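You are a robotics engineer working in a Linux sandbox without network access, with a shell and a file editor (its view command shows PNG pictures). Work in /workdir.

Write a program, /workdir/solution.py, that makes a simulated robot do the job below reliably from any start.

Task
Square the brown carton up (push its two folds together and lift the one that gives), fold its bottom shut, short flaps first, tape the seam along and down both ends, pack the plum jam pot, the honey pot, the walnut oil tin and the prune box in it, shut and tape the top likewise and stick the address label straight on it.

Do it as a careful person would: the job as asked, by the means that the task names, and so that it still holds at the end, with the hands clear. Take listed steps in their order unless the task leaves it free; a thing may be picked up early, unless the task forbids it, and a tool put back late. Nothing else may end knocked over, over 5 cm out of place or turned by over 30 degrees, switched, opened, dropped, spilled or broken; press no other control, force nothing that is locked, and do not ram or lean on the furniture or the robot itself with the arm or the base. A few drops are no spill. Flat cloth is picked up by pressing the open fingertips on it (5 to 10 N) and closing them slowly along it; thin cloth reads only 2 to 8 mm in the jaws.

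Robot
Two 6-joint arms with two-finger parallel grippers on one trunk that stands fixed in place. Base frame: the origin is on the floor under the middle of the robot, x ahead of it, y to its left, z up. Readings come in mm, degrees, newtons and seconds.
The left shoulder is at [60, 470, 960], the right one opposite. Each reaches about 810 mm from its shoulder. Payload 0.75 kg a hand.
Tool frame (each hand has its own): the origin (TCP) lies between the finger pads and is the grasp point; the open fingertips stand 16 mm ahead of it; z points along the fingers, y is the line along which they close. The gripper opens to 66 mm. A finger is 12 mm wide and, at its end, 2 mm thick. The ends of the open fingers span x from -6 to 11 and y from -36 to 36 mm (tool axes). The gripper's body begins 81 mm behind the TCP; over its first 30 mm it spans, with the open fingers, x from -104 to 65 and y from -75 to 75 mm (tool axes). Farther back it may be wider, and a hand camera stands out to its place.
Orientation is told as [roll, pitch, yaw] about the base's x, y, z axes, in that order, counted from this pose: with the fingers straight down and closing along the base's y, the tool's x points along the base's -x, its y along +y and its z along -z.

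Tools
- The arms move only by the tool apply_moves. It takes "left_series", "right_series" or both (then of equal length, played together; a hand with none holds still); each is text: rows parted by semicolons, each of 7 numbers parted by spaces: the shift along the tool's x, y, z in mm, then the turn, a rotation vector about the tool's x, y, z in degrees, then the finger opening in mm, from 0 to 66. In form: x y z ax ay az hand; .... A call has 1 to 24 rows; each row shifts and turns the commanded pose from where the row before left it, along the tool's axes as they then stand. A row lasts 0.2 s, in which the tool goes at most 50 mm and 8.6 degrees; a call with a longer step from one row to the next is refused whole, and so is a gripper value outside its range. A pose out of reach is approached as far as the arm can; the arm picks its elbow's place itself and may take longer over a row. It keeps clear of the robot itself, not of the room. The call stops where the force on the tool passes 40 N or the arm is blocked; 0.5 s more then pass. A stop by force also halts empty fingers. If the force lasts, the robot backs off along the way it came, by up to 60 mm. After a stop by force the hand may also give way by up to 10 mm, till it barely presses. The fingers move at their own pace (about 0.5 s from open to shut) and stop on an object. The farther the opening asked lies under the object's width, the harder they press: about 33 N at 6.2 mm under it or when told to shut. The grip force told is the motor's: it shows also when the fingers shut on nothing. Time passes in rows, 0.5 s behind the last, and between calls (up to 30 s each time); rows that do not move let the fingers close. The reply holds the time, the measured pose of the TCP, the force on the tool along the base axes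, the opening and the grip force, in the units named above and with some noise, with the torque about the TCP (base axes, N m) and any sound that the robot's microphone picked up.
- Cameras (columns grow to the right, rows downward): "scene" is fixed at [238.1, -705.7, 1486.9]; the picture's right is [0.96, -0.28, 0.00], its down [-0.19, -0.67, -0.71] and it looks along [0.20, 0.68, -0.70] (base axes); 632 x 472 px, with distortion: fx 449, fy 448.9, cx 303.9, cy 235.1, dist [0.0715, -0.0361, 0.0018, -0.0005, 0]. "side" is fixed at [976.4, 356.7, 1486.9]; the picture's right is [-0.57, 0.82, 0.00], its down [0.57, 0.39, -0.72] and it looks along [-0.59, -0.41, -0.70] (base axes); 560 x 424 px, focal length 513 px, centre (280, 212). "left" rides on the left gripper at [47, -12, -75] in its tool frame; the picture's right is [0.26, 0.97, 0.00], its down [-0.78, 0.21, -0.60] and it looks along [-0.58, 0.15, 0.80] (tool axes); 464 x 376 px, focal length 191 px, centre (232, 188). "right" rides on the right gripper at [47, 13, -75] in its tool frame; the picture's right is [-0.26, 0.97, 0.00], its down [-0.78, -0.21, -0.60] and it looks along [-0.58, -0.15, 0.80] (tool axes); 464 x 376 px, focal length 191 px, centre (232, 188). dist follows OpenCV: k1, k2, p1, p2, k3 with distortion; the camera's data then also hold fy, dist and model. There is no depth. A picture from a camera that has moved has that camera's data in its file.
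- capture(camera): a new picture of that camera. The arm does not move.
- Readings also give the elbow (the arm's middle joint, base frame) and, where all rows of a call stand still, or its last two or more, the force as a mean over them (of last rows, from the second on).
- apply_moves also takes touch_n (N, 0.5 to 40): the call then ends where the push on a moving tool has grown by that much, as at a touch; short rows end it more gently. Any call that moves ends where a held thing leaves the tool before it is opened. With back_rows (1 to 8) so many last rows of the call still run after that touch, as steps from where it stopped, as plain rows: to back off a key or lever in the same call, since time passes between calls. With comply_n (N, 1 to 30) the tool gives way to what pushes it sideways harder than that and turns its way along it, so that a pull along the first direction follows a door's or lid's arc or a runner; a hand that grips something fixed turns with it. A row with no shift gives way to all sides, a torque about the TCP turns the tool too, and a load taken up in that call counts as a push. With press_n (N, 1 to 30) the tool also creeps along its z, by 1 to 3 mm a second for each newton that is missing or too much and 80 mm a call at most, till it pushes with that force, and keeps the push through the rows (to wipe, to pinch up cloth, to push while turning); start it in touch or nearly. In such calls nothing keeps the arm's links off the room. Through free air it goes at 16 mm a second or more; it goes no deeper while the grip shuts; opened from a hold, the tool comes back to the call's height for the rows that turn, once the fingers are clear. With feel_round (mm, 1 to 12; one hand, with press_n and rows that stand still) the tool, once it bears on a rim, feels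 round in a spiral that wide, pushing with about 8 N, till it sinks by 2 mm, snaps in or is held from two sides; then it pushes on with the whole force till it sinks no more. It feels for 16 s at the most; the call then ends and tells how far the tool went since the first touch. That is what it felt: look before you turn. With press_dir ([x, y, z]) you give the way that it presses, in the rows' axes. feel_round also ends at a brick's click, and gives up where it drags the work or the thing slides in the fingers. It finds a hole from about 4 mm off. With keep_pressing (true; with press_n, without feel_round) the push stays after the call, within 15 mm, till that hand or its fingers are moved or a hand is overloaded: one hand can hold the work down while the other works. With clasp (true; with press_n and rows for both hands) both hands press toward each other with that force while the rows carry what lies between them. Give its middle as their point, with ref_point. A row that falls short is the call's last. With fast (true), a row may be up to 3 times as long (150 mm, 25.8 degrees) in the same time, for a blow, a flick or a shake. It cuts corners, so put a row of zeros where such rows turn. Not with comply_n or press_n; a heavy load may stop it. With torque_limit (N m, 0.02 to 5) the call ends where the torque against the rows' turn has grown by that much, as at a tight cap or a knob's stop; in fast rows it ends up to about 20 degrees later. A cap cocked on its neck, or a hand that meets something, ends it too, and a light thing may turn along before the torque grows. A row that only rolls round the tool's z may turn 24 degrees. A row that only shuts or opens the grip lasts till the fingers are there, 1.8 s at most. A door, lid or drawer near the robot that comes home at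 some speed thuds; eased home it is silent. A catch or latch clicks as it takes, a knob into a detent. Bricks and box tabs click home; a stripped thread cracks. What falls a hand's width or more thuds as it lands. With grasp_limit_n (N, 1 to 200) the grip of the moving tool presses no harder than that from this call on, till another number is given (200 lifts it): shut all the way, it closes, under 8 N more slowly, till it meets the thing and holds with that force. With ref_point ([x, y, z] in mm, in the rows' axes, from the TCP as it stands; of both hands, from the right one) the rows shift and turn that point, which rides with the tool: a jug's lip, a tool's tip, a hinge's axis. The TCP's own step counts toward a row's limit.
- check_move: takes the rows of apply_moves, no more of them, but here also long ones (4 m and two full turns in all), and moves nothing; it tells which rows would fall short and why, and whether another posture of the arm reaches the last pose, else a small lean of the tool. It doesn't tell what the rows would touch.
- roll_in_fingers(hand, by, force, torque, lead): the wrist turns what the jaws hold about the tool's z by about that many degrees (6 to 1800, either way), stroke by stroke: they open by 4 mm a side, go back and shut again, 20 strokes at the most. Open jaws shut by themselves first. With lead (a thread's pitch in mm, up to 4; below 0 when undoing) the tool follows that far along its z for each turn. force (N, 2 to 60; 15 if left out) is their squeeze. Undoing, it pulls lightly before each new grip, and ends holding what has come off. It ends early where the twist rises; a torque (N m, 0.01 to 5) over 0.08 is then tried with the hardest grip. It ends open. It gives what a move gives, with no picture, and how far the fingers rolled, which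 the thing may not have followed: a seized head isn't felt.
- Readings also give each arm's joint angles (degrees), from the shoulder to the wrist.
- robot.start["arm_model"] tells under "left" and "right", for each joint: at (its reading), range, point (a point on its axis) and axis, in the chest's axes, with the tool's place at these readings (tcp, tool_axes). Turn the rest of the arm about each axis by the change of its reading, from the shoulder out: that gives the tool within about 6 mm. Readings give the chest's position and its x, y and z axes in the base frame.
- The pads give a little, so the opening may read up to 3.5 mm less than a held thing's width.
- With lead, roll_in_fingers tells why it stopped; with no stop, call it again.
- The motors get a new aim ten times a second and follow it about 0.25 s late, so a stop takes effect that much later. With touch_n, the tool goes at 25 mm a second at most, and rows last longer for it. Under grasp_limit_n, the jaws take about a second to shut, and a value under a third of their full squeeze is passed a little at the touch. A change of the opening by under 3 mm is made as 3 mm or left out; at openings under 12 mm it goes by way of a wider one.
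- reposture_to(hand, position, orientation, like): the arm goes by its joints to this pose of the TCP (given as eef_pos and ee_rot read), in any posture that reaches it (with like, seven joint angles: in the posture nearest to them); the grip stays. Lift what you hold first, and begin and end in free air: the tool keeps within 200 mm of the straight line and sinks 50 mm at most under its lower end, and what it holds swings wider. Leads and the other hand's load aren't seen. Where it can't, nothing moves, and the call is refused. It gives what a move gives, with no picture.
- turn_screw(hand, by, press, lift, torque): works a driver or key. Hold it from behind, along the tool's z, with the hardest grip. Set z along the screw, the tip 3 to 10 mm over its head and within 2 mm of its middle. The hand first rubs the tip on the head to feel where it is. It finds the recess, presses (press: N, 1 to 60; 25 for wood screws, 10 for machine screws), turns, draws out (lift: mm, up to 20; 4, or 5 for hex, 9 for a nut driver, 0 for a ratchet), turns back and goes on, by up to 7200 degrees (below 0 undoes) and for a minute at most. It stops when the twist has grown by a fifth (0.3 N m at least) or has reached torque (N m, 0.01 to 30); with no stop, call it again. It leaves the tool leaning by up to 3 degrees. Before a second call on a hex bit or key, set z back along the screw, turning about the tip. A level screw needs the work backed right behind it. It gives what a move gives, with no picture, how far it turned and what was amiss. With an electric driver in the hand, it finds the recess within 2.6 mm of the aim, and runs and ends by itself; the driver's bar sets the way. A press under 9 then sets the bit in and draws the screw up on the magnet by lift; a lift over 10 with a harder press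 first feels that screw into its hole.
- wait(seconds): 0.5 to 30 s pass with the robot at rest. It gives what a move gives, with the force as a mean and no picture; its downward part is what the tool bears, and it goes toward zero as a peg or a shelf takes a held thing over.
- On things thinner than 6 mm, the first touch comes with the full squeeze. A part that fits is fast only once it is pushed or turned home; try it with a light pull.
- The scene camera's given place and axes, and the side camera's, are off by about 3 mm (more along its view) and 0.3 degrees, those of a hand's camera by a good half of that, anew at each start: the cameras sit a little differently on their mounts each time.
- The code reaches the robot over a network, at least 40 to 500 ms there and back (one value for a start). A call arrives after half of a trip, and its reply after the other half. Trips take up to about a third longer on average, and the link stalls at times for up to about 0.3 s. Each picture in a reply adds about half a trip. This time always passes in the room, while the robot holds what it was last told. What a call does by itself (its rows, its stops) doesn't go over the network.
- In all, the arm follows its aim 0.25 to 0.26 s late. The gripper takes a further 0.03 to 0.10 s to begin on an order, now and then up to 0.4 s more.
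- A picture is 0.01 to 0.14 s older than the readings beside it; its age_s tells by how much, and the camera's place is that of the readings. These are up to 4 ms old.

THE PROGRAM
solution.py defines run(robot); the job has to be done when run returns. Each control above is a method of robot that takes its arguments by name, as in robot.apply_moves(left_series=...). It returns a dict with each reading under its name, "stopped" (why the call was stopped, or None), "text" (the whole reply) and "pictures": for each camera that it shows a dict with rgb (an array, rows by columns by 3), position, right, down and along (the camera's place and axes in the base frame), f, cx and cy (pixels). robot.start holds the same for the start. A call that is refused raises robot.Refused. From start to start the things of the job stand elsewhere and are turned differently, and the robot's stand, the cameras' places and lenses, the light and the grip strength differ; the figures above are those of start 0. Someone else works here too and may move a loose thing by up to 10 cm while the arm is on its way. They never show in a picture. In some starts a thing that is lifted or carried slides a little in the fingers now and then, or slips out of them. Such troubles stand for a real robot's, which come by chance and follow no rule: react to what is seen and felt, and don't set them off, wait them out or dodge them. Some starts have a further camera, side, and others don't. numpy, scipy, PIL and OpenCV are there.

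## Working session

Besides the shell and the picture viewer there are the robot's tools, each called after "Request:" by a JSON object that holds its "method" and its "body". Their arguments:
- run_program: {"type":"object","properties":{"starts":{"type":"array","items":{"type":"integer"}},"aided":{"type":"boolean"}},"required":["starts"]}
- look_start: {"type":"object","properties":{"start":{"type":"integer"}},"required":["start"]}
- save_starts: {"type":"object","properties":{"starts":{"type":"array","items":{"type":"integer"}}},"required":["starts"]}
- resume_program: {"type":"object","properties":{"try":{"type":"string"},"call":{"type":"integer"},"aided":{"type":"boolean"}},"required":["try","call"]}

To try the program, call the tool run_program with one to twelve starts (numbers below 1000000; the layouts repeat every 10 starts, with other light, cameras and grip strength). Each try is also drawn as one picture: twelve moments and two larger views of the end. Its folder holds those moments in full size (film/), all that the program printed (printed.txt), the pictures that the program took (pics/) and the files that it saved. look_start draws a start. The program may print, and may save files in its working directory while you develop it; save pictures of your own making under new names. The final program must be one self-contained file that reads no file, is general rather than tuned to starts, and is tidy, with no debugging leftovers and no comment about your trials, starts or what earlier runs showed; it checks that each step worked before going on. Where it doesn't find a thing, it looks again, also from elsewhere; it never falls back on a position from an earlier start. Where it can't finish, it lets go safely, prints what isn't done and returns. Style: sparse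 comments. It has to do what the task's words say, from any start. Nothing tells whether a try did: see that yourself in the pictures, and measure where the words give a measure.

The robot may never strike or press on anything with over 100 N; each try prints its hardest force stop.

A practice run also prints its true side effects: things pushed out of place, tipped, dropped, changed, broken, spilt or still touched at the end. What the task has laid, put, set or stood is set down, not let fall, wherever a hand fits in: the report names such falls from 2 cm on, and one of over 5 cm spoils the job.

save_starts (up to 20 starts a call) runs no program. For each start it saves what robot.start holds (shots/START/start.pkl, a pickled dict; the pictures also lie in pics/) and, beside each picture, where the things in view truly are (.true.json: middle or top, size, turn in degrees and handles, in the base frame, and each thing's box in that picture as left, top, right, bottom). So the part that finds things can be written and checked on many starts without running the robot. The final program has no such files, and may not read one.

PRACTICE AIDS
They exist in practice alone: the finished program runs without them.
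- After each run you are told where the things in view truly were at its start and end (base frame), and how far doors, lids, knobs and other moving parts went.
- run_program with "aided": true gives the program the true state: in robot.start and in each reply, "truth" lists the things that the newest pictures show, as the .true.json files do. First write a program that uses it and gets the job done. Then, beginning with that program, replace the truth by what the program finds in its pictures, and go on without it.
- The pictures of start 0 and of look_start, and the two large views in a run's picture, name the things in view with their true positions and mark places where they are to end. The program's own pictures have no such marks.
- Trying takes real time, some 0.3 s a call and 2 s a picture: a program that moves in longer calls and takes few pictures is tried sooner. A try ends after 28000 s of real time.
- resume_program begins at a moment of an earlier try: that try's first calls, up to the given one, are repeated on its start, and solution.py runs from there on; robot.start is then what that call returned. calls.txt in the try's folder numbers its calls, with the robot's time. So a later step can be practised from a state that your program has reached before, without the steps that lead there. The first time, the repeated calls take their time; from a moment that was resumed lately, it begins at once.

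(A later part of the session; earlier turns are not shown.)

```bash
cd /workdir; cat src/c_camera.py src/c_edges.py
```

```text
class View:
    """A picture with its lens and place. The place of a hand's picture follows the arm's calibration."""

    def __init__(self, picture, arm=None):
        self.rgb, self.arm = np.ascontiguousarray(picture['rgb'][:, :, :3], np.uint8), arm
        self.lens = np.array([[picture['f'], 0, picture['cx']], [0, picture.get('fy', picture['f']), picture['cy']], [0, 0, 1]])
        self.dist = np.array(picture.get('dist', np.zeros(5)), float)
        self.told = Pose(picture['position'], axes(picture['along'], x=picture['right']))
        if arm:
            self.q, self.on_tool = arm.q.copy(), arm.reading.inv @ self.told
        self.locate()

    def locate(self):
        self.pose = self.arm.pose_at(self.q) @ self.arm.mount @ self.on_tool if self.arm else self.told

    def project(self, points):
        """Pixels of points; those behind the camera or far off its axis land outside the picture."""
        local = self.pose.inv @ points
        depth = local[..., 2]
        seen = depth > (0.3 if self.arm else 0.6) * norm(local)
        x, y = (local[..., k] / np.where(seen, depth, 1) for k in (0, 1))
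        if self.dist.any():
            k1, k2, p1, p2, k3 = self.dist
            r2 = x * x + y * y
            gain = 1 + r2 * (k1 + r2 * (k2 + r2 * k3))
            x, y = x * gain + 2 * p1 * x * y + p2 * (r2 + 2 * x * x), y * gain + p1 * (r2 + 2 * y * y) + 2 * p2 * x * y
        pixels = np.stack([x, y], -1) * self.lens.diagonal()[:2] + self.lens[:2, 2]
        return np.where(seen[..., None], pixels, -1000.0)

    def blot_out(self, bodies):
        """Marks the pixels that these convex clouds of points cover as not to be used."""
        free = np.full(self.rgb.shape[:2], 255, np.uint8)
        for points in bodies:
            local = self.pose.inv @ points
            if local[:, 2].max() > 10:
                pixels = local[:, :2] / np.maximum(local[:, 2:], 5) * self.lens[0, 0] + self.lens[:2, 2]
                cv2.fillConvexPoly(free, cv2.convexHull(pixels.astype(np.int32)), 0)
        self.image = np.dstack([cv2.GaussianBlur(self.rgb, (0, 0), 0.6), cv2.erode(free, np.ones((7, 7)))])

    def sample(self, image, points):
        """Values of a picture-sized image at a two-dimensional grid of points; zero outside."""
        pixels = self.project(points).astype(np.float32)
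        return cv2.remap(image, pixels[..., 0], pixels[..., 1], cv2.INTER_LINEAR)


def finger_mask(views):
    """The pixels of a hand's camera that its own open fingers leave free."""
    dark = np.percentile([view.rgb.max(2) for view in views], 80, axis=0)
    dark = dark < 0.5 * np.percentile(dark, 80)
    return 1 - cv2.dilate(dark.astype(np.uint8), np.ones((7, 7)))


def features(view, free):
    """SIFT features of the picture as if it looked straight down: rays (camera axes), descriptors, angles."""
    focal, half = 240, 400
    down = lambda u, v: np.stack([(half - v) / focal, (half - u) / focal, -np.ones_like(u, float)], -1)
    points = view.pose.p + down(*np.meshgrid(np.arange(2 * half), np.arange(2 * half)))
    grey = (255 * (cv2.cvtColor(view.rgb, cv2.COLOR_RGB2GRAY) / 255) ** 0.7).astype(np.uint8)
    mask = cv2.erode(view.sample(free, points), np.ones((7, 7)))
    keys, words = cv2.SIFT_create(1500, contrastThreshold=0.012).detectAndCompute(view.sample(grey, points), mask)
    if len(keys) < 2:
        return np.zeros((2, 3)) + Z, np.zeros((2, 128), np.float32), np.zeros(2)
    rays = unit(down(*(np.array([key.pt for key in keys]).T - 0.25)))
    return rays @ view.pose.R, np.sqrt(words / words.sum(1, keepdims=True)), np.array([key.angle for key in keys], np.float32)


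def match_views(views, found):
    """Index pairs of views and the rays of the features that they share."""
    matches = []
    for i, j in itertools.combinations(range(len(views)), 2):
        (rays_i, words_i, angles_i), (rays_j, words_j, angles_j) = found[i], found[j]
        baseline = views[j].pose.p - views[i].pose.p
        if norm(baseline) < 30:
            continue
        likeness = words_i @ words_j.T
        likeness[np.abs(np.abs(angles_i[:, None] - angles_j) - 180) < 155] = 0
        rows, best = np.arange(len(rays_i)), likeness.argmax(1)
        top, mutual = likeness[rows, best], likeness.argmax(0)[best] == rows
        likeness[rows, best] = 0
        normals = unit(np.cross(baseline, rays_i @ views[i].pose.R.T))
        off_plane = np.abs((normals * (rays_j[best] @ views[j].pose.R.T)).sum(1))
        good = mutual & (1 - top < 0.56 * (1 - likeness.max(1))) & (off_plane < 0.25)
        if good.sum() >= 6:
            matches.append(np.c_[np.tile([i, j], (good.sum(), 1)), rays_i[good], rays_j[best[good]]])
    if not matches:
        raise Failure('the hand cameras show nothing to calibrate the arms on')
    matches = np.vstack(matches)
    return matches[:, 0].astype(int), matches[:, 1].astype(int), matches[:, 2:5], matches[:, 5:]


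class Calibration:
    """Joint offsets, arm bases and camera mounts from features that the hands' pictures share."""
    SPREAD = np.tile([1, 0.6, 0.6, 4, 4, 5, 4, 4, 4, 0.3, 0.3, 0.3, 1.5, 1.5, 1.5, 0.2, 0.2, 0.2], 2)

    def __init__(self, arms, views):
        self.arms, self.views = arms, views
        for arm in arms:
            arm.free = finger_mask([view for view in views if view.arm is arm])
        self.i, self.j, self.rays_i, self.rays_j = match_views(views, [features(view, view.arm.free) for view in views])

    def apply(self, values):
        for arm, own in zip(self.arms, values.reshape(2, 18)):
            arm.offsets, arm.mount = own[:6], Pose.small(own[12:])
            arm.base = Pose(arm.shoulder) @ Pose.small(own[6:12]) @ Pose(-arm.shoulder)
        for view in self.views:
            view.locate()
        return np.array([view.pose.p for view in self.views]), np.array([view.pose.R for view in self.views])

    def rays(self, values):
        places, turns = self.apply(values)
        a, b = np.einsum('nij,nj->ni', turns[self.i], self.rays_i), np.einsum('nij,nj->ni', turns[self.j], self.rays_j)
        return places[self.i], places[self.j] - places[self.i], a, b

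    def errors(self, values):
        _, baseline, a, b = self.rays(values)
        return (baseline * np.cross(a, b)).sum(1) / np.hypot(norm(np.cross(baseline, a)), norm(np.cross(baseline, b)))

    def solve(self):
        values = np.zeros(36)
        for scale in (0.08, 0.05, 0.03, 0.02, 0.012, 0.008, 0.005, 0.003, 0.002, 0.002, 0.002, 0.002):
            errors = self.errors(values)
            slopes = np.column_stack([(self.errors(values + 0.01 * step) - errors) / 0.01 for step in np.eye(36)])
            weights = 1 / (1 + (errors / scale) ** 2) ** 2 / max(2 * scale, 0.004) ** 2
            normal = (slopes.T * weights) @ slopes + np.diag(self.SPREAD ** -2.0)
            values = values - np.linalg.solve(normal, (slopes.T * weights) @ errors + values / self.SPREAD ** 2)
        self.values, self.good = values, np.abs(self.errors(values)) < 0.003
        self.covariance = np.linalg.inv(normal)
        return self.good.mean()

    def points(self):
        place, baseline, a, b = self.rays(self.values)
        normal = np.cross(a, b)
        depth = (np.cross(baseline, b) * normal).sum(1) / (normal * normal).sum(1)
        return (place + a * depth[:, None])[self.good & (depth > 0) & (norm(normal) > 0.15)]
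def ramp(value, low, high):
    return np.clip((value - low) / (high - low), 0, 1)


def tones(rgb):
    """Logarithms of brightness, red over green and green over blue."""
    red, green, blue = np.moveaxis(np.log(rgb[..., :3] + 12.0), -1, 0)
    return green, red - green, green - blue


# How much a colour looks like that of a thing, from its tones.
COLOURS = {'card': lambda light, red, yellow: ramp(red, 0.13, 0.24) * ramp(yellow, 0.25, 0.38) * ramp(red - yellow, 0.2, 0.05),
           'plum': lambda light, red, yellow: ramp(red - yellow, 0.1, 0.4) * ramp(yellow, 0.3, 0.1) * ramp(light, 4.7, 4.2),
           'honey': lambda light, red, yellow: ramp(yellow - red, 0.45, 0.8) * ramp(red, 0.1, 0.25),
           'green': lambda light, red, yellow: ramp(red, -0.02, -0.14) * ramp(yellow, 0.25, 0.4),
           'blue': lambda light, red, yellow: ramp(yellow, 0.02, -0.15) * ramp(red, 0.25, 0.1),
           'red': lambda light, red, yellow: ramp(red - yellow, 0.15, 0.4) * ramp(red, 0.3, 0.5),
           'white': lambda light, red, yellow: ramp(light, 4.5, 4.9) * ramp(yellow, 0.32, 0.22) * ramp(red, 0.3, 0.2),
           'any': lambda light, red, yellow: np.ones_like(light)}


def outline(corners, step=18):
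    """Pieces of a convex polygon's border: middle, half length and the way to its inside."""
    pieces = []
    for a, b in zip(corners, np.roll(corners, -1, 0)):
        count = int(np.ceil(norm(b - a) / step))
        inward = np.mean(corners, 0) - a
        inward = unit(inward - unit(b - a) * (inward @ unit(b - a)))
        pieces += [(a + (b - a) * (k + 0.5) / count, (b - a) / count / 2, inward) for k in range(count)]
    return np.array(pieces)


def rectangle(length, width, centre=0 * Z, step=18):
    return outline(centre + vec((1, 1, 0), (-1, 1, 0), (-1, -1, 0), (1, -1, 0)) * (length / 2, width / 2, 0), step)


def circle(radius, centre=0 * Z, count=24):
    return outline(np.array([centre + radius * heading(angle) for angle in np.arange(count) * 360 / count]), radius)


def cuboid(size, centre):
    """Edges and box of a block."""
    faces = [rectangle(*size[:2], centre + side * size[2] / 2 * Z) for side in (1, -1)]
    return np.vstack(faces), [(Pose(centre), size / 2)]


def placed(pose, edges):
    return edges @ pose.R.T + vec(1, 0, 0)[:, None] * pose.p


def hidden(points, eye, boxes):
    """Which of the points lie behind one of the boxes."""
    covered = np.zeros(len(points), bool)
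    for frame, half in boxes:
        origin, ends = frame.inv @ eye, frame.inv @ (points + 4 * unit(eye - points))
        crossings = (vec(-1, 1)[:, None, None] * (half - 1) - origin) / (ends - origin + 1e-9)
        covered |= np.maximum(crossings.min(0).max(1), 0) < np.minimum(crossings.max(0).min(1), 1)
    return covered


def probe(view, edges, boxes, colour, reach):
    """Looks across the edges that are in sight for steps in colour.

    Gives their indices, the direction across each, the size of a pixel there, the offsets tried and the evidence at these."""
    middle, along, inward = edges.transpose(1, 0, 2)
    ray = middle - view.pose.p
    across, pixel = np.cross(unit(ray), along), np.abs(ray @ view.pose.R[:, 2]) / view.lens[0, 0]
    seen = (norm(across) > pixel) & (view.sample(view.image, middle[None])[0, :, 3] > 0)
    seen[seen] = ~hidden(middle[seen], view.pose.p, boxes)
    if not seen.any():
        return None
    across = unit(across[seen] * np.copysign(1, (across * inward).sum(1))[seen, None])
    middle, along, pixel = middle[seen], along[seen], pixel[seen]
    step = np.maximum(reach / 24, 0.45 * pixel)
    offsets, gap = step[:, None] * np.arange(-24, 25), np.maximum(1.2 * pixel, step)[:, None]
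    sides = []
    for shift in (offsets + gap, offsets - gap, offsets + 2.2 * gap):
        line = middle[:, None] + shift[..., None] * across[:, None]
        sides.append(np.mean([view.sample(view.image, line + share * along[:, None]) for share in (-0.75, -0.25, 0.25, 0.75)], 0))
    contrast = sum((gain * (inner - outer)) ** 2 for gain, inner, outer in zip((5, 18, 10), tones(sides[0]), tones(sides[1])))
    peak = contrast >= ndimage.maximum_filter1d(contrast, 3, axis=1)
    evidence = peak * contrast / (contrast + 1) * (0.15 + 0.85 * COLOURS[colour](*tones(sides[2])))
    usable = np.minimum(sides[0][..., 3], sides[1][..., 3]) > 250
    return np.flatnonzero(seen), across, pixel, offsets, np.where(usable, evidence, 0), usable


class Match:
    """Fits a shape to the edges in pictures. shape(values) gives its edges and its boxes; values start from zero."""

    def __init__(self, views, shape, spread, colour='any'):
        self.views, self.shape, self.spread, self.colour = views, shape, np.array(spread, float), colour
        self.centre = self.values = np.zeros(len(spread))
        self.random = np.random.default_rng(0)
        self.quality, self.support, self.doubt = 0.0, 0.0, self.spread

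    def measure(self, reach):
        edges, boxes = self.shape(self.values)
        slopes = np.stack([(self.shape(self.values + 0.1 * step)[0] - edges)[:, 0] / 0.1 for step in np.eye(len(self.values))], -1)
        found = [each for view in self.views for each in [probe(view, edges, boxes, self.colour, reach)] if each]
        if not found:
            return False
        index, across, self.pixel, self.offsets, self.evidence, self.usable = map(np.concatenate, zip(*found))
        self.slopes = np.einsum('ni,nik->nk', across, slopes[index])
        return True

    def search(self, reach, blur, share=1.0):
        """Takes the best of many random changes. Returns its score."""
        if not self.measure(reach):
            return 0.0
        width = (blur + self.pixel)[:, None, None]
        nearness = np.maximum(1 - ((self.offsets[:, :, None] - self.offsets[:, None]) / width) ** 2, 0)
        scores = np.where(self.usable, (self.evidence[:, None] * nearness).max(2), 0.3)
        scores[:, [0, -1]] = 0.15
        step, rows, best = self.offsets[:, 25], np.arange(len(scores)), np.zeros(len(self.values))
        for stage in range(8):
            changed = self.random.random((500, len(best))) < (np.arange(len(best)) < 3 if stage < 2 else 0.35)
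            tries = best + changed * self.random.normal(size=changed.shape) * self.spread * share * (1.2 if stage < 4 else 0.4)
            tries[0] = best
            cells = np.clip(np.rint(tries @ self.slopes.T / step) + 24, 0, 48).astype(int)
            total = scores[rows, cells].sum(1) - 0.6 * (((self.values + tries - self.centre) / self.spread) ** 2).sum(1)
            best = tries[total.argmax()]
        self.values = self.values + best
        return total.max() - 0.3 * len(rows)

    def polish(self, blur):
        if not self.measure(6):
            return
        change = np.zeros(len(self.values))
        for width in np.linspace(2 * blur, blur, 5):
            misses = self.offsets - (self.slopes @ change)[:, None]
            pulls = self.evidence ** 2 * np.exp(-0.5 * (misses / (width + 0.6 * self.pixel[:, None])) ** 2)
            trust = pulls.sum(1) / (pulls.sum(1) + 0.1)
            weights = trust / (1.5 + self.pixel) ** 2
            normal = (self.slopes.T * weights) @ self.slopes + np.diag(self.spread ** -2)
            wanted = (pulls * misses).sum(1) / (pulls.sum(1) + 1e-9)
            change += np.linalg.solve(normal, self.slopes.T @ (weights * wanted) - (self.values + change - self.centre) / self.spread ** 2)
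        self.values, self.doubt = self.values + change, np.sqrt(np.linalg.inv(normal).diagonal())
        self.support = trust.sum()
        self.quality = self.support / (len(trust) + 3)

    def fit(self, starts=None):
        """Searches round each start, which sets the first values, and refines the most promising."""
        tried = []
        for start in [[]] if starts is None else starts:
            self.centre = self.values = np.r_[start, np.zeros(len(self.spread) - len(start))]
            tried.append((self.search(34, 5), self.centre, self.values))
        refined = []
        for _, self.centre, self.values in sorted(tried, key=lambda each: -each[0])[:3]:
            self.search(24, 4, 0.6)
            refined.append((self.search(12, 2.5, 0.3), self.centre, self.values))
        _, self.centre, self.values = max(refined, key=lambda each: each[0])
        for blur in (1.2, 0.8):
            self.polish(blur)
        return self


def spots(views, colour, height, region, size, count=4):
    """Places on a level plane where the pictures agree on a patch of this colour and about this size."""
    grid = block(*region, (height, height), step=2)
    grid = grid.reshape(-1, (grid[:, 0] == grid[0, 0]).sum(), 3)
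    votes, weights = 0.0, 0.05
    for view in views:
        seen, ray = view.sample(view.image, grid), grid - view.pose.p
        weight = (seen[..., 3] > 250) * (ray[..., 2] / norm(ray)) ** 2 * 250 / norm(ray)
        votes, weights = votes + weight * COLOURS[colour](*tones(seen)), weights + weight
    inner, outer = (ndimage.gaussian_filter(votes / weights, size * share / 2) for share in (0.3, 0.9))
    score = inner - outer
    peaks = np.argwhere((score == ndimage.maximum_filter(score, 15)) & (score > 0.06))
    return [grid[i, j] for i, j in sorted(peaks, key=lambda peak: -score[tuple(peak)])[:count]]
```

```bash
cd /workdir; cat src/d_carton.py src/d_things.py src/e_travel.py src/f_sight.py
```

```text
TABLE = 740.0
LENGTH, WIDTH, HEIGHT, FLAP, CARD = 220.0, 150.0, 101.0, 76.0, 3.5
LONG, SHORT = ('front', 'back'), ('left', 'right')
TOP, BOTTOM = 1, -1


def panel_edges(width):
    """A wall's creases at its top, its bottom and one side, and a flap's free edges."""
    flat = lambda half, low, high: outline(vec((half, 0, low), (half, 0, high), (-half, 0, high), (-half, 0, low)) - CARD / 2 * Y, 25)
    wall, flap = flat(width / 2 + CARD, -HEIGHT / 2 - 1, HEIGHT / 2 + 1), flat(width / 2 - 3, 0, FLAP)
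    return [wall[wall[:, 2] @ inward > 0.5] for inward in (-Z, Z, -X)], flap[flap[:, 2, 2] < 0.5]


PANEL_EDGES = [panel_edges(WIDTH), panel_edges(LENGTH)]


class Carton:
    """The carton: z points to its top, x along the seam to its left wall, y to its back wall."""

    def __init__(self, pose, shear=90.0, folds=None):
        self.pose, self.shear = pose, shear
        self.folds = {(side, end): 0.0 for side in LONG + SHORT for end in (TOP, BOTTOM)} | (folds or {})

    def but(self, pose=None, shear=None, folds=None):
        return Carton(pose or self.pose, shear or self.shear, self.folds | (folds or {}))

    def wall(self, side):
        """Frame in the middle of a wall: y points inward."""
        slant = WIDTH / 2 * heading(180 - self.shear)
        middle, turn = {'front': (-slant, 0), 'back': (slant, 180), 'left': (LENGTH / 2 * X, 180 - self.shear),
                        'right': (-LENGTH / 2 * X, -self.shear)}[side]
        return self.pose @ Pose(middle, rot_z(turn)) @ Pose(-CARD / 2 * Y)

    def hinge(self, side, end):
        """Frame in the middle of a crease: y points inward, z along the unfolded flap."""
        return self.wall(side) @ Pose(end * (HEIGHT / 2 - CARD * (side in SHORT)) * Z, rot_y(90 - 90 * end))

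    def flap(self, side, end, fold=None):
        return self.hinge(side, end) @ Pose(R=rot_x(-(self.folds[side, end] if fold is None else fold)))

    def panels(self):
        """Frame, half width and the span along z of every wall and flap."""
        for side in LONG + SHORT:
            half = (LENGTH if side in LONG else WIDTH) / 2
            yield self.wall(side), half, -HEIGHT / 2, HEIGHT / 2
            for end in (TOP, BOTTOM):
                yield self.flap(side, end), half - 3, 0, FLAP

    def points(self, step=300):
        return np.vstack([frame @ block((-half, half), (0, 0), (low, high), step=step) for frame, half, low, high in self.panels()])

    def boxes(self):
        return [(frame @ Pose((low + high) / 2 * Z), vec(half, CARD / 2, (high - low) / 2)) for frame, half, low, high in self.panels()]

    def edges(self, like):
        """The outer edges, without the creases that lie flat in the carton `like`."""
        pieces = []
        for side in LONG + SHORT:
            wall, flap = PANEL_EDGES[side in LONG]
            bent = [abs(like.folds[side, TOP]) > 18, abs(like.folds[side, BOTTOM]) > 18, like.shear > 18 or side in SHORT]
            pieces += [placed(self.wall(side), edges) for edges, shown in zip(wall, bent) if shown]
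            pieces += [placed(self.flap(side, end), flap) for end in (TOP, BOTTOM)]
        return np.vstack(pieces)

    def resting(self, gap=0.0):
        """The same carton with its lowest point that far over the table."""
        return self.but(self.pose + (TABLE + gap - self.points()[:, 2].min()) * Z)

    def grasp(self, side, end, along, radius, roll=1, lean=0.0):
        """Tool pose that takes a flap from its free edge."""
        return self.flap(side, end) @ Pose.placing(TIP, vec(along, 0, radius), rot_y(lean) @ axes(-Z, x=roll * X))


GUN = np.vstack([block((-12, 170), (0, 30), (-29, 29), step=25), block((174, 294), (23, 43), (-20, 20), step=25)]
                + [vec(103, 60, side) + 50 * heading(angle) for angle in range(0, 360, 30) for side in (-25, 25)])
GOODS = {'plum jam pot': vec(52, 52, 62), 'honey pot': vec(52, 52, 62),
         'walnut oil tin': vec(70, 40, 60), 'prune box': vec(85, 45, 40)}
LABEL = vec(114, 76)
class Thing:
    """A rigid thing: its edges, the boxes that hide them, its bulk, and the coloured patch on top by which it is found."""

    def __init__(self, edges, boxes, bulk, colour, patch, size, region, rest, turns):
        self.edges, self.boxes, self.bulk, self.colour, self.patch, self.size = edges, boxes, bulk, colour, patch, size
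        self.region, self.rest, self.turns = region, rest, turns

    def at(self, pose):
        return placed(pose, self.edges), [(pose @ frame, half) for frame, half in self.boxes]

    def tint(self, views, pose):
        """How well the patch has its colour, in the picture that shows that best."""
        points = pose @ (self.patch + block(*[(-0.3 * self.size, 0.3 * self.size)] * 2, (0, 0), step=3))[None]
        seen = [view.sample(view.image, points) for view in views]
        return max((COLOURS[self.colour](*tones(each)) * (each[..., 3] > 250)).mean() for each in seen)

    def refine(self, views, pose, turns=(0,), rise=0.3):
        moved = lambda values: pose.turned(values[2] * Z, pose @ self.patch) + vec(*values[:2], values[3])
        pose = pose + (self.rest.p[2] - pose.p[2]) * Z
        spread = (6, 6, 8 if len(self.turns) > 1 else 0.1, rise)
        match = Match(views, lambda values: self.at(moved(values)), spread).fit([(0, 0, turn) for turn in turns])
        match.pose = moved(match.values)
        match.good = match.quality > 0.55 and match.doubt[:2].max() < 1.4 and self.tint(views, match.pose) > 0.3
        return match

    def find(self, views, rise=0.3):
        """The match at the first patch of the right colour that has the thing's shape."""
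        for spot in spots(views, self.colour, (self.rest @ self.patch)[2], self.region, self.size):
            match = self.refine(views, Pose.placing(self.patch, spot, self.rest.R), self.turns, rise)
            if match.good:
                return match
        return None


def package(name, colour):
    size, region, rest = GOODS[name], ((290, 680), (100, 500)), Pose(TABLE * Z)
    top = size[2] * Z
    edges, boxes = cuboid(size - vec(1, 1, 0), top / 2)
    if 'pot' in name:
        return Thing(np.vstack([circle(25, top - Z, 16), circle(18.7, top, 12)]), [], boxes, colour, top, 37, region, rest, [0])
    return Thing(edges, boxes, boxes, colour, top, size[1], region, rest, range(0, 180, 20))


def tape_gun():
    hub = vec(104.5, 58.7, -25.5)
    handle, boxes = cuboid(vec(131, 17, 30), vec(228, 33.3, 0))
    edges = np.vstack([circle(37.7, hub), circle(54.3, hub), circle(12.3, hub * Z, 8), handle])
    return Thing(edges, boxes + [(Pose(hub * (1, 1, 0)), vec(38, 38, 24))], [(Pose((140, 50, 0)), vec(154, 63, 29))], 'red', hub, 70,
                 ((540, 840), (60, 320)), Pose((0, 0, TABLE + 29), axes(-Z, x=Y)), range(-45, 46, 15))


THINGS = {'plum jam pot': package('plum jam pot', 'plum'), 'honey pot': package('honey pot', 'honey'),
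          'walnut oil tin': package('walnut oil tin', 'green'), 'prune box': package('prune box', 'blue'), 'tape gun': tape_gun(),
          'label': Thing(rectangle(*LABEL, step=12), [], [(Pose((15, 0, -37)), vec(72, 60, 38))], 'white', 0 * Z, 76,
                         ((290, 640), (-500, -220)), Pose((TABLE + 75) * Z), range(-45, 46, 15))}


def carton_match(views, guess, spread, starts=None):
    """Fits the carton's place, turn, shear and folds."""
    lowest = lambda carton: min(carton.wall(side).p[2] for side in LONG)

    def changed(values):
        x, y, yaw, shear = values[:4]
        folds = {flap: fold + change for (flap, fold), change in zip(guess.folds.items(), values[4:])}
        carton = Carton(Pose(guess.pose.p, rot_z(yaw) @ guess.pose.R), guess.shear + shear, folds)
        return carton.but(carton.pose + vec(x, y, lowest(guess) - lowest(carton)))

    def shape(values):
        carton = changed(values)
        return carton.edges(guess), carton.boxes()

    match = Match(views, shape, spread, 'card').fit(starts)
    match.carton = changed(match.values)
    return match


def flat_carton(x, y):
    carton = Carton(Pose(R=axes(X, x=Y)), 2)
    return carton.but(carton.pose + vec(x, y, TABLE + 2) - carton.wall('front').p)
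FURNITURE = [(Pose((800, 0, TABLE - 30)), vec(510, 1000, 30)),  # the table
             (Pose((-100, 0, 813)), vec(280, 700, 30)),  # the robot's platform
             (Pose((640, -170, TABLE), rot_y(20)) @ Pose((100, 0, 200)), vec(100, 240, 220))]  # the back of the bench


def distance(points, boxes):
    """How far each point is from the nearest box."""
    return np.min([norm(np.maximum(np.abs(frame.inv @ points) - half, 0)) for frame, half in boxes], axis=0)


class Traveller(Body):
    """Finds free ways for the arms among the known things."""

    def __init__(self, robot):
        super().__init__(robot)
        self.things = {}

    def clearance(self, arm, joints):
        """Distance from the arm, at each of these postures, to the things and to the other arm."""
        other = self.right if arm is self.left else self.left
        centres, radii = other.shell(other.aim_q, other.grip)
        shells = [arm.shell(q, arm.grip) for q in joints]
        points, own = np.array([shell[0] for shell in shells]), shells[0][1]
        gaps = np.array([(cdist(each, centres) - radii).min(1) for each in points])
        return (np.minimum(gaps, distance(points, FURNITURE + self.boxes)) - own).min(1)

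    @property
    def boxes(self):
        return sum(self.things.values(), [])

    def roomy(self, arm, poses, enough, lift=0):
        """Those of the poses within easy reach that leave the hand enough room, or else the most."""
        poses = [pose for pose in poses if any(q[2] > 46 and arm.margin(q) > 4 for q in arm.solutions(pose))]
        require(poses, f'the {arm.name} hand cannot reach so far')
        points = np.vstack([hand_points(arm.grip), arm.load])
        rooms = [min(enough, distance(pose @ points + np.linspace(0 * Z, lift * Z, 5)[:, None], self.boxes).min()) for pose in poses]
        return [pose for pose, room in zip(poses, rooms) if room > max(rooms) - 1.5]

    def find_way(self, arm, goal, room):
        """Corners of a short way by the joints that keeps this much room, or less only near its ends."""
        ends, random = np.array([arm.aim_q, goal]), np.random.default_rng(0)
        tight = self.clearance(arm, ends)

        def free(joints):
            wanted = np.minimum(room, (tight + cdist(joints[:, :3], ends[:, :3])).min(1) - 2)
            return self.clearance(arm, joints) >= wanted

        def passable(a, b):
            joints = np.linspace(a, b, int(np.abs((b - a) / (1.5, 1.5, 2, 5, 5, 10)).max()) + 2)
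            return all(free(joints[k::4]).all() for k in (2, 0, 1, 3) if k < len(joints))

        if passable(*ends):
            return [goal]
        retreats = [arm.joints_for(arm.pose_at(q).ahead(-back) + up * Z, q)
                    for q in ends for back, up in ((50, 0), (0, 60), (50, 100), (120, 0), (0, 180))]
        strewn = ends[0] + random.random((150, 1)) * (goal - ends[0]) + vec(0, -20, 0, 0, 0, 0) + random.normal(size=(150, 6)) * 22
        strewn[:, 4] = np.sign(goal[4]) * np.maximum(np.abs(strewn[:, 4]), 12)
        corners = np.array([q for q in [*retreats, *strewn] if q is not None and arm.margin(q) > 3 and q[2] > 52])
        corners = np.vstack([ends, corners[free(corners)]])
        weighted = corners * (1, 1, 0.7, 0.4, 0.4, 0.2)
        costs, checked = cdist(weighted, weighted) ** 1.2 + 25, set()
        for _ in range(250):
            before = dijkstra(costs, indices=1, return_predecessors=True)[1]
            if before[0] < 0:
                break
            way = [0]
            while way[-1] != 1:
                way.append(before[way[-1]])
            for leg in zip(way, way[1:]):
                if leg not in checked and not passable(*corners[list(leg)]):
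                    costs[leg] = costs[leg[::-1]] = 0
                    break
                checked.add(leg)
            else:
                return list(corners[way[1:]])
        return None

    def travel(self, arm, *routes, wrist=0):
        """Goes to the start of whichever route of poses suits the arm best, and returns that route."""
        options = []
        for route in routes:
            poses = dense(route if isinstance(route, list) else [route])
            for q in arm.solutions(poses[0]):
                path = arm.track(poses, q)
                if path and wrist * q[4] >= 0:
                    ease = min(20, min(map(arm.margin, path))) + min(20, min(abs(each[4]) for each in path))
                    options.append((ease - norm(q - arm.aim_q) / 60 - 3 * (q[4] * arm.aim_q[4] < 0), q, route))
        for room, (_, q, route) in itertools.product((40, 22), sorted(options, key=lambda option: -option[0])):
            way = self.find_way(arm, q, room)
            if way:
                if not all(self.swing(arm, corner) for corner in way):
                    raise Failure(f'the {arm.name} arm was stopped on its way')
                return route
        raise Failure(f'the {arm.name} arm finds no way to {np.round(poses[0].p)}')

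    def approach(self, arm, grip, *routes):
        """Travels with the fingers set to this opening."""
        if grip < arm.grip:
            self.set_grip(arm, grip)
        arm.grip = grip
        return self.travel(arm, *routes)
SURVEY = vec((-5, 1, 118, 41, 67, -44), (21, 16, 85, 27, 51, -130), (53, -12, 132, -68, 45, -104), (61, 18, 88, -47, 52, -53),
             (64, 36, 69, -53, 76, -74), (68, 9, 95, -41, 70, -13), (49, 37, 63, 6, 95, -2), (35, 31, 63, 11, 50, 81),
             (44, 36, 69, 35, 32, 118), (30, 35, 63, -9, 85, 78))


class Sight(Traveller):
    """Keeps track of where things are."""

    def view(self, camera, with_load=False):
        arm = {each.name: each for each in self.arms}.get(camera)
        view = View(self.call('capture', camera=camera)['pictures'][camera], arm)
        if not arm:
            view.pose = self.fixed[camera] @ view.told
        loads = [each.pose @ each.load for each in self.arms if len(each.load) and not with_load]
        view.blot_out([part for each in self.arms for part in each.bodies(each is arm)] + loads)
        return view

    def views(self, *arms, **options):
        return [self.view(camera, **options) for camera in [*self.fixed, *(arm.name for arm in arms)]]

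    def peer(self, arm, target, distance=250, attempt=0):
        """A picture of the target from above, with the target clear of the fingers."""
        toward = atand(*(target - arm.shoulder)[1::-1])
        poses = []
        for side, slope in itertools.product(np.roll((0, 50, -50), -attempt)[:2], (72, 58)):
            sight = heading(toward + side, -slope)
            for roll in range(0, 360, 45):
                camera = Pose(target - distance * sight, axes(sight, x=heading(roll)) @ rot_x(-24))
                poses.append(camera @ arm.camera.inv)
        near = lambda pose: min((norm(q - arm.aim_q) for q in arm.solutions(pose) if q[2] > 55 and q[4] * arm.aim_q[4] > 0), default=999)
        self.travel(arm, *sorted(self.roomy(arm, poses, 50), key=near)[:4])
        self.call('wait', seconds=0.5)
        return self.view(arm.name)

    def calibrate(self):
        """Shows the bench to both hands' cameras from many sides and corrects the arms' readings by what they see."""
        views = []
        require(self.swing(self.right, SURVEY[0]), 'the right arm is blocked')
        for arm in self.arms:
            for q in SURVEY:
                require(self.swing(arm, q), f'the {arm.name} arm is blocked')
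                self.call('wait', seconds=0.5)
                views.append(self.view(arm.name))
            arm.camera = views[-1].on_tool
            self.swing(arm, SURVEY[0] if arm is self.left else SURVEY[2])
        require(Calibration(self.arms, views).solve() > 0.25, 'the arms cannot be calibrated')
        return views

    def level(self, views, places, rises):
        """Shifts the arms so that things which stand on the table lie at its height."""
        terms = np.c_[np.ones(len(places)), (np.array(places)[:, :2] - (470, 0)) * np.radians(1)]
        rise, along_x, along_y = np.linalg.solve(terms.T @ terms + np.diag([0.05, 50, 50]), terms.T @ rises)
        shift = Pose(-rise * Z).turned(vec(-along_y, along_x, 0), vec(470, 0, TABLE))
        for arm in self.arms:
            arm.base = shift @ arm.base
            arm.pose = arm.pose_at(arm.q)
        for view in views:
            view.locate()

    def align(self, camera):
        """Corrects the aim of a fixed camera by the things that the hands have found."""
        view = self.view(camera)
        parts = [THINGS[name].at(pose) for name, pose in self.places.items()] + [(self.carton.edges(self.carton), self.carton.boxes())]
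        edges, boxes = np.vstack([part[0] for part in parts]), sum((part[1] for part in parts), [])
        middle = vec(470, 0, TABLE)
        frame = Pose(middle, axes(middle - view.pose.p, x=X))
        swivel = lambda values: Pose().turned(frame.R @ vec(-values[1], values[0], 0) * 57.3 / norm(middle - view.pose.p), view.pose.p)
        moved = lambda values: swivel(values) @ frame @ Pose(values[3] * Z, rot_z(values[2])) @ frame.inv
        shape = lambda values: (placed(moved(values), edges), [(moved(values) @ pose, half) for pose, half in boxes])
        match = Match([view], shape, (7, 7, 0.3, 5)).fit()
        if match.quality > 0.4 and match.support > 20:
            self.fixed[camera] = moved(match.values).inv
        else:
            del self.fixed[camera]
        return match

    def survey(self):
        self.fixed = {camera: Pose() for camera in self.robot.start['pictures'] if camera not in ('left', 'right')}
        self.places = {}
        views = self.calibrate()
        found = {name: thing.find(views, rise=3) for name, thing in THINGS.items()}
        found = {name: match.pose for name, match in found.items() if match}
        require(found, 'nothing of the job is to be seen')
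        self.level(views, [pose.p for pose in found.values()], [pose.p[2] - THINGS[name].rest.p[2] for name, pose in found.items()])
        for name, pose in found.items():
            self.note(name, THINGS[name].refine(views, pose).pose)
        self.carton = flat_carton(450, 20)
        require(self.search_carton(views[::2], self.carton, self.leeway(self.carton)), 'the flat carton is not to be seen')
        for name in THINGS:
            if name not in found:
                self.find(name)
        for camera in list(self.fixed):
            self.align(camera)

    def note(self, name, pose):
        thing = THINGS[name]
        pose = self.places[name] = Pose((*pose.p[:2], thing.rest.p[2]), pose.R)
        self.things[name] = [(pose @ frame, half) for frame, half in thing.bulk]
        return pose

    def spot(self, name, views):
        """Finds a thing in these pictures: where it was last seen, or else anywhere on its part of the bench."""
        thing = THINGS[name]
        match = name in self.places and thing.refine(views, self.places[name])
        if not (match and match.good):
            match = thing.find(views)
        return match and self.note(name, match.pose)

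    def find(self, name):
        """Goes to look for a thing, from several sides if need be."""
        thing = THINGS[name]
        arm = self.right if name == 'label' else self.left
        middle = vec(*np.mean(thing.region, 1), TABLE)
        for attempt in range(5):
            target = self.places[name] @ thing.patch if name in self.places and attempt < 3 else middle
            pose = self.spot(name, [self.peer(arm, target, 230 + 25 * attempt, attempt)])
            if pose:
                return pose
        raise Failure(f'the {name} is not to be found')

    def leeway(self, guess):
        """How far place, turn, shear and folds may be from the guess."""
        folds = [10 if fold != self.carton.folds[flap] else 0.05 if fold == 0 else 3 for flap, fold in guess.folds.items()]
        return [9, 9, 5, 0.05 if guess.shear < 5 else 8 if guess.shear != self.carton.shear else 1.5] + folds

    def accept(self, match):
        good = match.quality > 0.45 and match.support > 15
        if good:
            self.carton = match.carton
            self.things['carton'] = self.carton.boxes()
        return good

    def search_carton(self, views, guess, leeway):
        starts = itertools.product(range(-105, 106, 42), range(-105, 106, 42), (-12, 12))
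        return self.accept(carton_match(views, guess, leeway, starts))

    def look(self, guess=None):
        """Finds the carton, near where it is thought to be."""
        guess = guess or self.carton
        leeway, views = self.leeway(guess), self.views(*self.arms)
        return self.accept(carton_match(views, guess, leeway)) or self.search_carton(views, guess, leeway)
```

```bash
cd /workdir; cat src/g_square.py src/h_shut.py
```

```text
BACK, FRONT = ('back', BOTTOM), ('front', BOTTOM)
CREASE = Pose(-HEIGHT / 2 * Z, axes(Y, x=Z))
OPENING_PLACE = Pose((420, 25, TABLE + 2))
SQUEEZING_PLACE = Pose((420, -30, TABLE), rot_z(43))
STATIONS = {BOTTOM: Pose((378, 40, TABLE), rot_z(45)), TOP: Pose((397, 28, TABLE), rot_z(52))}


def at_tip(point, R):
    return Pose.placing(TIP, point, R)


def slanted(azimuth, elevation):
    return axes(heading(azimuth, elevation), x=-Z)


class Squaring:
    """Opens the flat carton and leaves it square at the station, bottom up."""

    @property
    def crease(self):
        """Frame of the lying carton's lowest bottom crease: x toward its top, y toward its left fold."""
        return self.carton.wall('front') @ CREASE

    def lying(self, crease, shear, fold):
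        carton = self.carton.but(shear=shear, folds={BACK: fold})
        return carton.but(crease @ (carton.wall('front') @ CREASE).inv @ carton.pose)

    def standing(self, place, shear, back, front=0.0, gap=0.0):
        return Carton(place @ Pose(R=rot_x(180)), shear, {BACK: back, FRONT: front}).resting(gap)

    def holds_card(self, arm):
        return 1.2 < arm.width < 5.5

    def take_flap(self, arm, grasp, grip=36):
        """Grips the flap that `grasp` tells for a carton."""
        for _ in range(3):
            self.approach(arm, grip, [grasp(self.carton).ahead(-60), grasp(self.carton)])
            self.look()
            self.lead({arm: [grasp(self.carton).ahead(-back) for back in (52, 40, 18)]}, speed=12)
            self.settle({arm: grasp(self.carton)}, tolerance=3, tries=2)
            self.set_grip(arm, 0)
            if self.holds_card(arm):
                return
            self.let_go(arm)
        raise Failure(f'the {arm.name} hand cannot grip the flap')

    def let_go(self, *arms):
        self.follow({arm: (arm.aim, 40, 0 * Z) for arm in arms}, rest=2)
        self.follow({arm: arm.aim.ahead(-60) for arm in arms}, speed=12)

    def hold_flat(self):
        """Presses a left fingertip on the carton, after sliding it to where there is room to open it."""
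        left = self.left
        spot = lambda crease, up: at_tip(crease @ vec(62, -88, 9 + up), axes(heading(-60, -48), x=heading(210)))
        self.approach(left, 0, [spot(self.crease, 70), spot(self.crease, 0), spot(OPENING_PLACE, 0)])
        self.look()
        start = self.crease
        self.lead({left: [spot(start, 40), spot(start, 12), (spot(start, 2), 0, -3 * Z), (spot(start, 0), 0, -6 * Z)]})
        goal = Pose(OPENING_PLACE.p, start.R)
        if start.gap(goal)[0] > 15:
            self.lead({left: [spot(each, 0) for each in dense([start, goal], 15)[1:]]}, free=Z, limit=25)
            self.carton = self.lying(goal, self.carton.shear, 0)
        self.press({left: -10 * Z}, rest=1)
        self.look()

    def catch_flap(self, height):
        """Slides the right hand's lower finger under the upper bottom flap, lifts it and grips it."""
        left, right = self.left, self.right
        finger = lambda out, up: self.crease @ Pose.placing(TIP + 34 * Y, vec(-out, -127, up), rot_y(38) @ axes(X, x=-Y))
        under = lambda angle, radius: finger(radius * cosd(angle), 6 + radius * sind(angle))
        self.approach(right, OPEN, [finger(95, 70), finger(88, height), under(36, 42)])
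        self.lead({right: [finger(92, 25), finger(90, 10)]}, speed=15)
        self.settle({right: finger(87, height)})
        self.move(right, right.aim + 20 * self.crease.R[:, 0], speed=4, rest=2)
        anchor = Pose((*left.pose.p[:2], left.aim.p[2]), left.aim.R), 0, self.crease.R @ vec(-2.5, 0, -10)
        arc = [under(*each) for each in ((4, 68), (10, 64), (20, 61), (30, 58), (38, 55), (40, 48), (40, 44))]
        self.lead({left: [anchor] * len(arc), right: arc}, free=Z)
        self.move(right, [(right.aim @ Pose((0, 31 * k, 0)), OPEN * (1 - k)) for k in (0.25, 0.5, 0.75, 1)], speed=4, rest=3)
        return self.holds_card(right)

    def raise_flap(self):
        """Leaves the upper bottom flap standing up, as a handle."""
        left, right = self.left, self.right
        self.hold_flat()
        for height in (2, 0.5, 3.5, 2):
            if self.catch_flap(height):
                break
            self.let_go(right)
            self.look()
        else:
            raise Failure('no finger gets under the flap')
        self.move(left, [(left.aim + 25 * Z, 0, 0 * Z), left.aim + vec(-20, 120, 120)], speed=15)
        self.look(self.carton.but(folds={BACK: -38}))
        along, _, radius = self.carton.flap(*BACK).inv @ (right.pose @ TIP)
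        print('along, radius', along, radius)
        bent = lambda fold, push: (self.lying(OPENING_PLACE, 2, fold).grasp(*BACK, along, radius, -1), 0, -push * Z)
        self.lead({right: [bent(*each) for each in ((-45, 0), (-60, 2), (-75, 4), (-90, 5), (-98, 5), (-75, 2), (-55, 0), (-48, 0))]})
        self.let_go(right)
        self.look(self.lying(OPENING_PLACE, 2, -46))

    def by_back_flap(self, carton):
        return carton.grasp(*BACK, -62, 44, -1, -16)

    def by_front_flap(self, carton):
        return carton.grasp(*FRONT, -75, 44, 1, -18)

    def open_sleeve(self):
        """The left hand pins the side on the table; the right lifts the free fold and pushes it toward the other."""
        left, right = self.left, self.right
        self.take_flap(right, self.by_back_flap)
        self.lead({right: [self.by_back_flap(self.lying(OPENING_PLACE, 2, -50))] * 2})
        self.look(self.lying(OPENING_PLACE, 2, -50))
        crease = self.crease
        pin = lambda out, left_by, up, slope: crease @ at_tip(vec(-out, left_by - 68, up), axes(heading(-8, -slope), x=-Y))
        self.approach(left, 0, [pin(100, 60, 110, 48), pin(85, 10, 45, 45), pin(50, 0, 2, 41)])
        self.lead({left: [pin(85, 10, 45, 45), pin(62, 0, 20, 42), pin(50, 0, 8, 41), pin(50, 0, 8, 41)]}, speed=12)
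        self.move(left, (left.aim - 6 * Z, 0, -15 * Z), rest=1)
        opened = lambda shear: self.by_back_flap(self.lying(crease, shear, -50))
        self.lead({right: [opened(shear) for shear in (6, 12, 20, 30, 40, 50, 62, 75, 88, 100, 112, 120, 120)]}, limit=25)
        self.move(right, [opened(shear) for shear in (105, 90, 78, 68)], speed=10, rest=1)
        self.move(left, (pin(50, 0, 14, 41), 0, 0 * Z))
        self.lead({left: [pin(62, 0, 24, 44), pin(85, 0, 40, 48), pin(102, 5, 50, 50), pin(104, 80, 60, 50)]}, speed=12)
        self.look(self.lying(crease, 66, -50))
        require(45 < self.carton.shear < 110 and self.holds_card(right), 'the carton has not opened')
        self.travel(left, at_tip(vec(340, 260, 1020), slanted(-50, -60)))

    def stand_up(self):
        """Lifts the sleeve by its flap and stands it on its top flaps."""
        right, place = self.right, SQUEEZING_PLACE
        self.look()
        start, way = self.carton, []
        for share in np.linspace(0, 1, 13):
            tip, turn = 74 * share, (place.yaw - start.pose.yaw) * np.clip((share - 0.2) / 0.7, 0, 1)
            pose = Pose(start.pose.p + share * (place.p - start.pose.p), rot_z(turn) @ rot_y(tip) @ start.pose.R)
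            way.append(start.but(pose, folds={BACK: -50 + 9 * (cosd(tip) - 1.4 * sind(tip))}).resting(18))
        self.move(right, [self.by_back_flap(carton) for carton in way], speed=15, rest=1)
        for fold in (-42, -32):
            self.settle({right: self.by_back_flap(self.standing(place, start.shear, fold))}, tolerance=3, tries=2)
        self.look(self.standing(place, start.shear + 4, -32))
        require(self.carton.pose.R[2, 2] < -0.97 and self.holds_card(right), 'the carton does not stand')

    def carry(self, cartons, push=0.0, **options):
        """Moves both hands, on the long bottom flaps, through these states of the carton."""
        effort = lambda carton: push * max(0, carton.shear - 70) / 70 * carton.pose.R @ heading(90 - carton.shear)
        self.lead({self.left: [(self.by_front_flap(carton), 0, -effort(carton)) for carton in cartons],
                   self.right: [(self.by_back_flap(carton), 0, effort(carton)) for carton in cartons]}, speed=10, **options)

    def squeeze(self, peak):
        """Pushes the folds on past square, so that the creases spring back to it."""
        sheared = lambda shear: self.standing(SQUEEZING_PLACE, shear, -30, -22, 3)
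        self.carry([sheared(shear) for shear in np.arange(peak, self.carton.shear, -10)[::-1]] + [sheared(peak)], 6)
        self.look(sheared(peak))
        self.carry([sheared(shear) for shear in (125, 110, 98, 90, 90)])

    def square_up(self):
        self.raise_flap()
        self.open_sleeve()
        self.stand_up()
        self.take_flap(self.left, lambda carton: self.by_front_flap(carton.but(folds={FRONT: carton.folds[FRONT] - 12})), 50)
        self.squeeze(142)
        self.carry([self.standing(SQUEEZING_PLACE, 90, fold, fold, 1) for fold in (-45, -60, -75, -75, -55, -40)])
        self.carry([self.standing(place, 90, -38, -38, 4) for place in dense([SQUEEZING_PLACE, STATIONS[BOTTOM]], 30)[1:]]
                   + [self.standing(STATIONS[BOTTOM], 90, -38, -38)] * 2)
        self.let_go(*self.arms)
        self.look(self.standing(STATIONS[BOTTOM], 88, -38, -38))
class Shutting:
    """Folding the flaps of the carton's upper end. Places are given along the seam, toward the left arm, and up."""

    @property
    def top(self):
        return Pose(self.carton.pose.p + HEIGHT / 2 * Z, rot_z(self.carton.pose.yaw))

    @property
    def end(self):
        return TOP if self.carton.pose.R[2, 2] > 0 else BOTTOM

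    @property
    def short_flaps(self):
        return {self.left: 'left', self.right: 'right'}

    @property
    def long_flaps(self):
        return dict(zip(self.arms, LONG[::-self.end]))

    def fold_of(self, side):
        return self.carton.folds[side, self.end]

    def expect(self, fold, *sides):
        self.look(self.carton.but(folds={(side, self.end): fold for side in sides}))

    def beside(self, side, R, inward, up, along=0.0, finger=0.0):
        """Tool pose with the inner fingertip at this place from the middle of a crease."""
        hinge = self.carton.hinge(side, self.end)
        point = TIP + Y * np.sign(hinge.R[:, 1] @ R[:, 1]) * finger
        return Pose.placing(point, hinge @ vec(along, inward, up), R)

    def folding(self, side, R, angle, radius, along=0.0, grip=OPEN, sense=1, share=1.0):
        """Waypoint at which a fingertip holds a flap at this angle, from outside (sense 1) or from inside."""
        normal = sense * vec(0, cosd(angle), -sind(angle))
        _, inward, up = radius * vec(0, sind(angle), cosd(angle)) - (4 if grip else 7) * normal
        torque = (5.8 if side in SHORT else 9.0) * (12 + 0.33 * abs(angle))
        push = self.carton.hinge(side, self.end).R @ normal * share * torque / radius
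        return self.beside(side, R, inward, up, along, grip / 2), grip, push

    def over_flap(self, side, tilt, lean=0.0, roll=1):
        return self.carton.hinge(side, self.end).R @ rot_y(lean) @ rot_x(tilt) @ axes(-Z, x=roll * X)

    def over_short_flaps(self):
        return {self.left: self.over_flap('left', 13, 16), self.right: self.over_flap('right', 14)}

    def spread(self, sides, turns, angle=-75):
        """Bends two opposite flaps outward, both at once so that the carton stays where it is."""
        near = lambda arm, inward, up: self.beside(sides[arm], turns[arm], inward, up, finger=OPEN / 2)
        bent = lambda arm, k, share=1.0: self.folding(sides[arm], turns[arm], k, 55, sense=-1, share=share)
        for arm in self.arms:
            self.approach(arm, OPEN, [near(arm, 33, 110), near(arm, 30, 55), bent(arm, angle)[0]])
        self.look()
        self.follow({arm: [near(arm, 33, 105), near(arm, 30, 62)] for arm in self.arms}, speed=15)
        self.lead({arm: [near(arm, 25, 55), near(arm, 12, 55)] for arm in self.arms})
        self.lead({arm: [bent(arm, k) for k in np.linspace(0, angle, 7)] for arm in self.arms}, limit=25)
        self.follow({arm: [bent(arm, angle + 25, 0), near(arm, -15, 110)] for arm in self.arms}, speed=12)
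        self.expect(angle / 2, *sides.values())

    def spread_flaps(self):
        """Makes room for the hand that packs."""
        long = self.long_flaps
        self.spread(self.short_flaps, self.over_short_flaps())
        self.spread(long, {self.left: self.over_flap(long[self.left], 18, roll=-1),
                           self.right: self.over_flap(long[self.right], 8, -28, -1)})

    def fold_short_flaps(self, angle=113):
        sides = self.short_flaps
        turns = self.over_short_flaps()
        near = lambda arm, inward, up: self.beside(sides[arm], turns[arm], inward, up, finger=OPEN / 2)
        bent = lambda arm, k, share=1.0: self.folding(sides[arm], turns[arm], k, 52, share=share)
        out = FLAP * sind(min(0, *map(self.fold_of, SHORT))) - 26
        for arm in self.arms:
            self.approach(arm, OPEN, [near(arm, out, 95), near(arm, out, 50), bent(arm, angle)[0]])
        self.look()
        self.lead({arm: [near(arm, out, 85), near(arm, out, 58)] + [near(arm, k, 51) for k in np.arange(out + 8, -15, 19)]
                   for arm in self.arms})
        self.lead({arm: [bent(arm, k) for k in (-3, 15, 35, 60, 85, 100, angle)] for arm in self.arms}, limit=20)
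        self.follow({arm: [bent(arm, 90, 0.3), bent(arm, 60, 0), near(arm, 35, 100)] for arm in self.arms}, speed=10)
        self.expect(61, *SHORT)

    def closing(self, arm, angle, share=1.0):
        """Waypoint of a shut hand that folds its long flap."""
        turn, along = (slanted(-70, -32), 40) if arm is self.left else (slanted(55, -30), -20)
        radius = 60 - max(0, angle - 48) / 4
        return self.folding(self.long_flaps[arm], self.top.R @ turn, angle, radius, along, 0, share=share)

    def come_behind(self, arm):
        """Brings a shut hand to the outside of its long flap. Returns the angles to fold it through."""
        side = self.long_flaps[arm]
        start = min(0, self.fold_of(side))
        touch = self.closing(arm, 0)[0]
        near = lambda out, up: touch + self.carton.hinge(side, self.end).R @ vec(0, FLAP * sind(start) - out, up)
        self.approach(arm, 0, [near(31, 2), near(5, -10), touch, self.closing(arm, 88)[0]])
        self.lead({arm: [near(19, -7), near(5, -10)]})
        return [k for k in (-30, -15, 0, 12, 24, 36, 48) if k > start]

    def holding(self, across, up, grip, push):
        """Waypoint of the right hand over the far end of the seam."""
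        return self.top @ at_tip(vec(70, across, up), slanted(40, -36)), grip, -push * Z

    def fold_long_flaps(self):
        """The left hand lies across both short flaps till the first long flap covers them."""
        left, right, sides = self.left, self.right, self.long_flaps
        bar = lambda up, push, along=-58: (self.top @ at_tip(vec(along, 48, up), axes(heading(180, -38), x=-Y)), 0, -push * Z)
        angles = self.come_behind(right)
        self.approach(left, 0, [bar(95, 0)[0], bar(-9, 0)[0]])
        self.look()
        self.lead({left: [bar(66, 0), bar(46, 0), bar(26, 2), bar(8, 4), bar(-5, 7), bar(-9, 9)]})
        self.lead({right: [self.closing(right, k) for k in angles]}, limit=25)
        self.move(left, [bar(22, 0), bar(95, 0, -40)], speed=12)
        self.lead({right: [self.closing(right, k) for k in (60, 75, 88)] + [self.closing(right, 90, 1.5)]}, limit=25)
        self.expect(90, *SHORT, sides[right])
        anchor = self.top @ at_tip(vec(-20, -30, 4), axes(heading(55, -42), x=heading(145)))  # only the pads grip card
        self.move(right, (anchor, 0, -9 * Z))
        arc = [self.closing(left, k) for k in self.come_behind(left) + [60, 75, 88]] + [self.closing(left, 90, 1.5)]
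        self.lead({right: [(anchor, 0, -9 * Z - push * (1, 1, 0)) for _, _, push in arc], left: arc}, limit=25, free=Z)
        self.expect(90, sides[left])
        self.move(right, self.closing(right, 88, 0.6))
        self.lead({right: [self.holding(-28, 13, 0, 3), self.holding(-26, 14, OPEN, 3), self.holding(-10, 14, OPEN, 3),
                           self.holding(0, 13, OPEN, 3), self.holding(0, 7, OPEN, 12)]})
        self.press({right: -15 * Z}, rest=1)
        self.move(left, [(left.aim + 30 * Z, 0, 0 * Z), left.aim.ahead(-60) + 50 * Z], speed=15)
        self.look()
```

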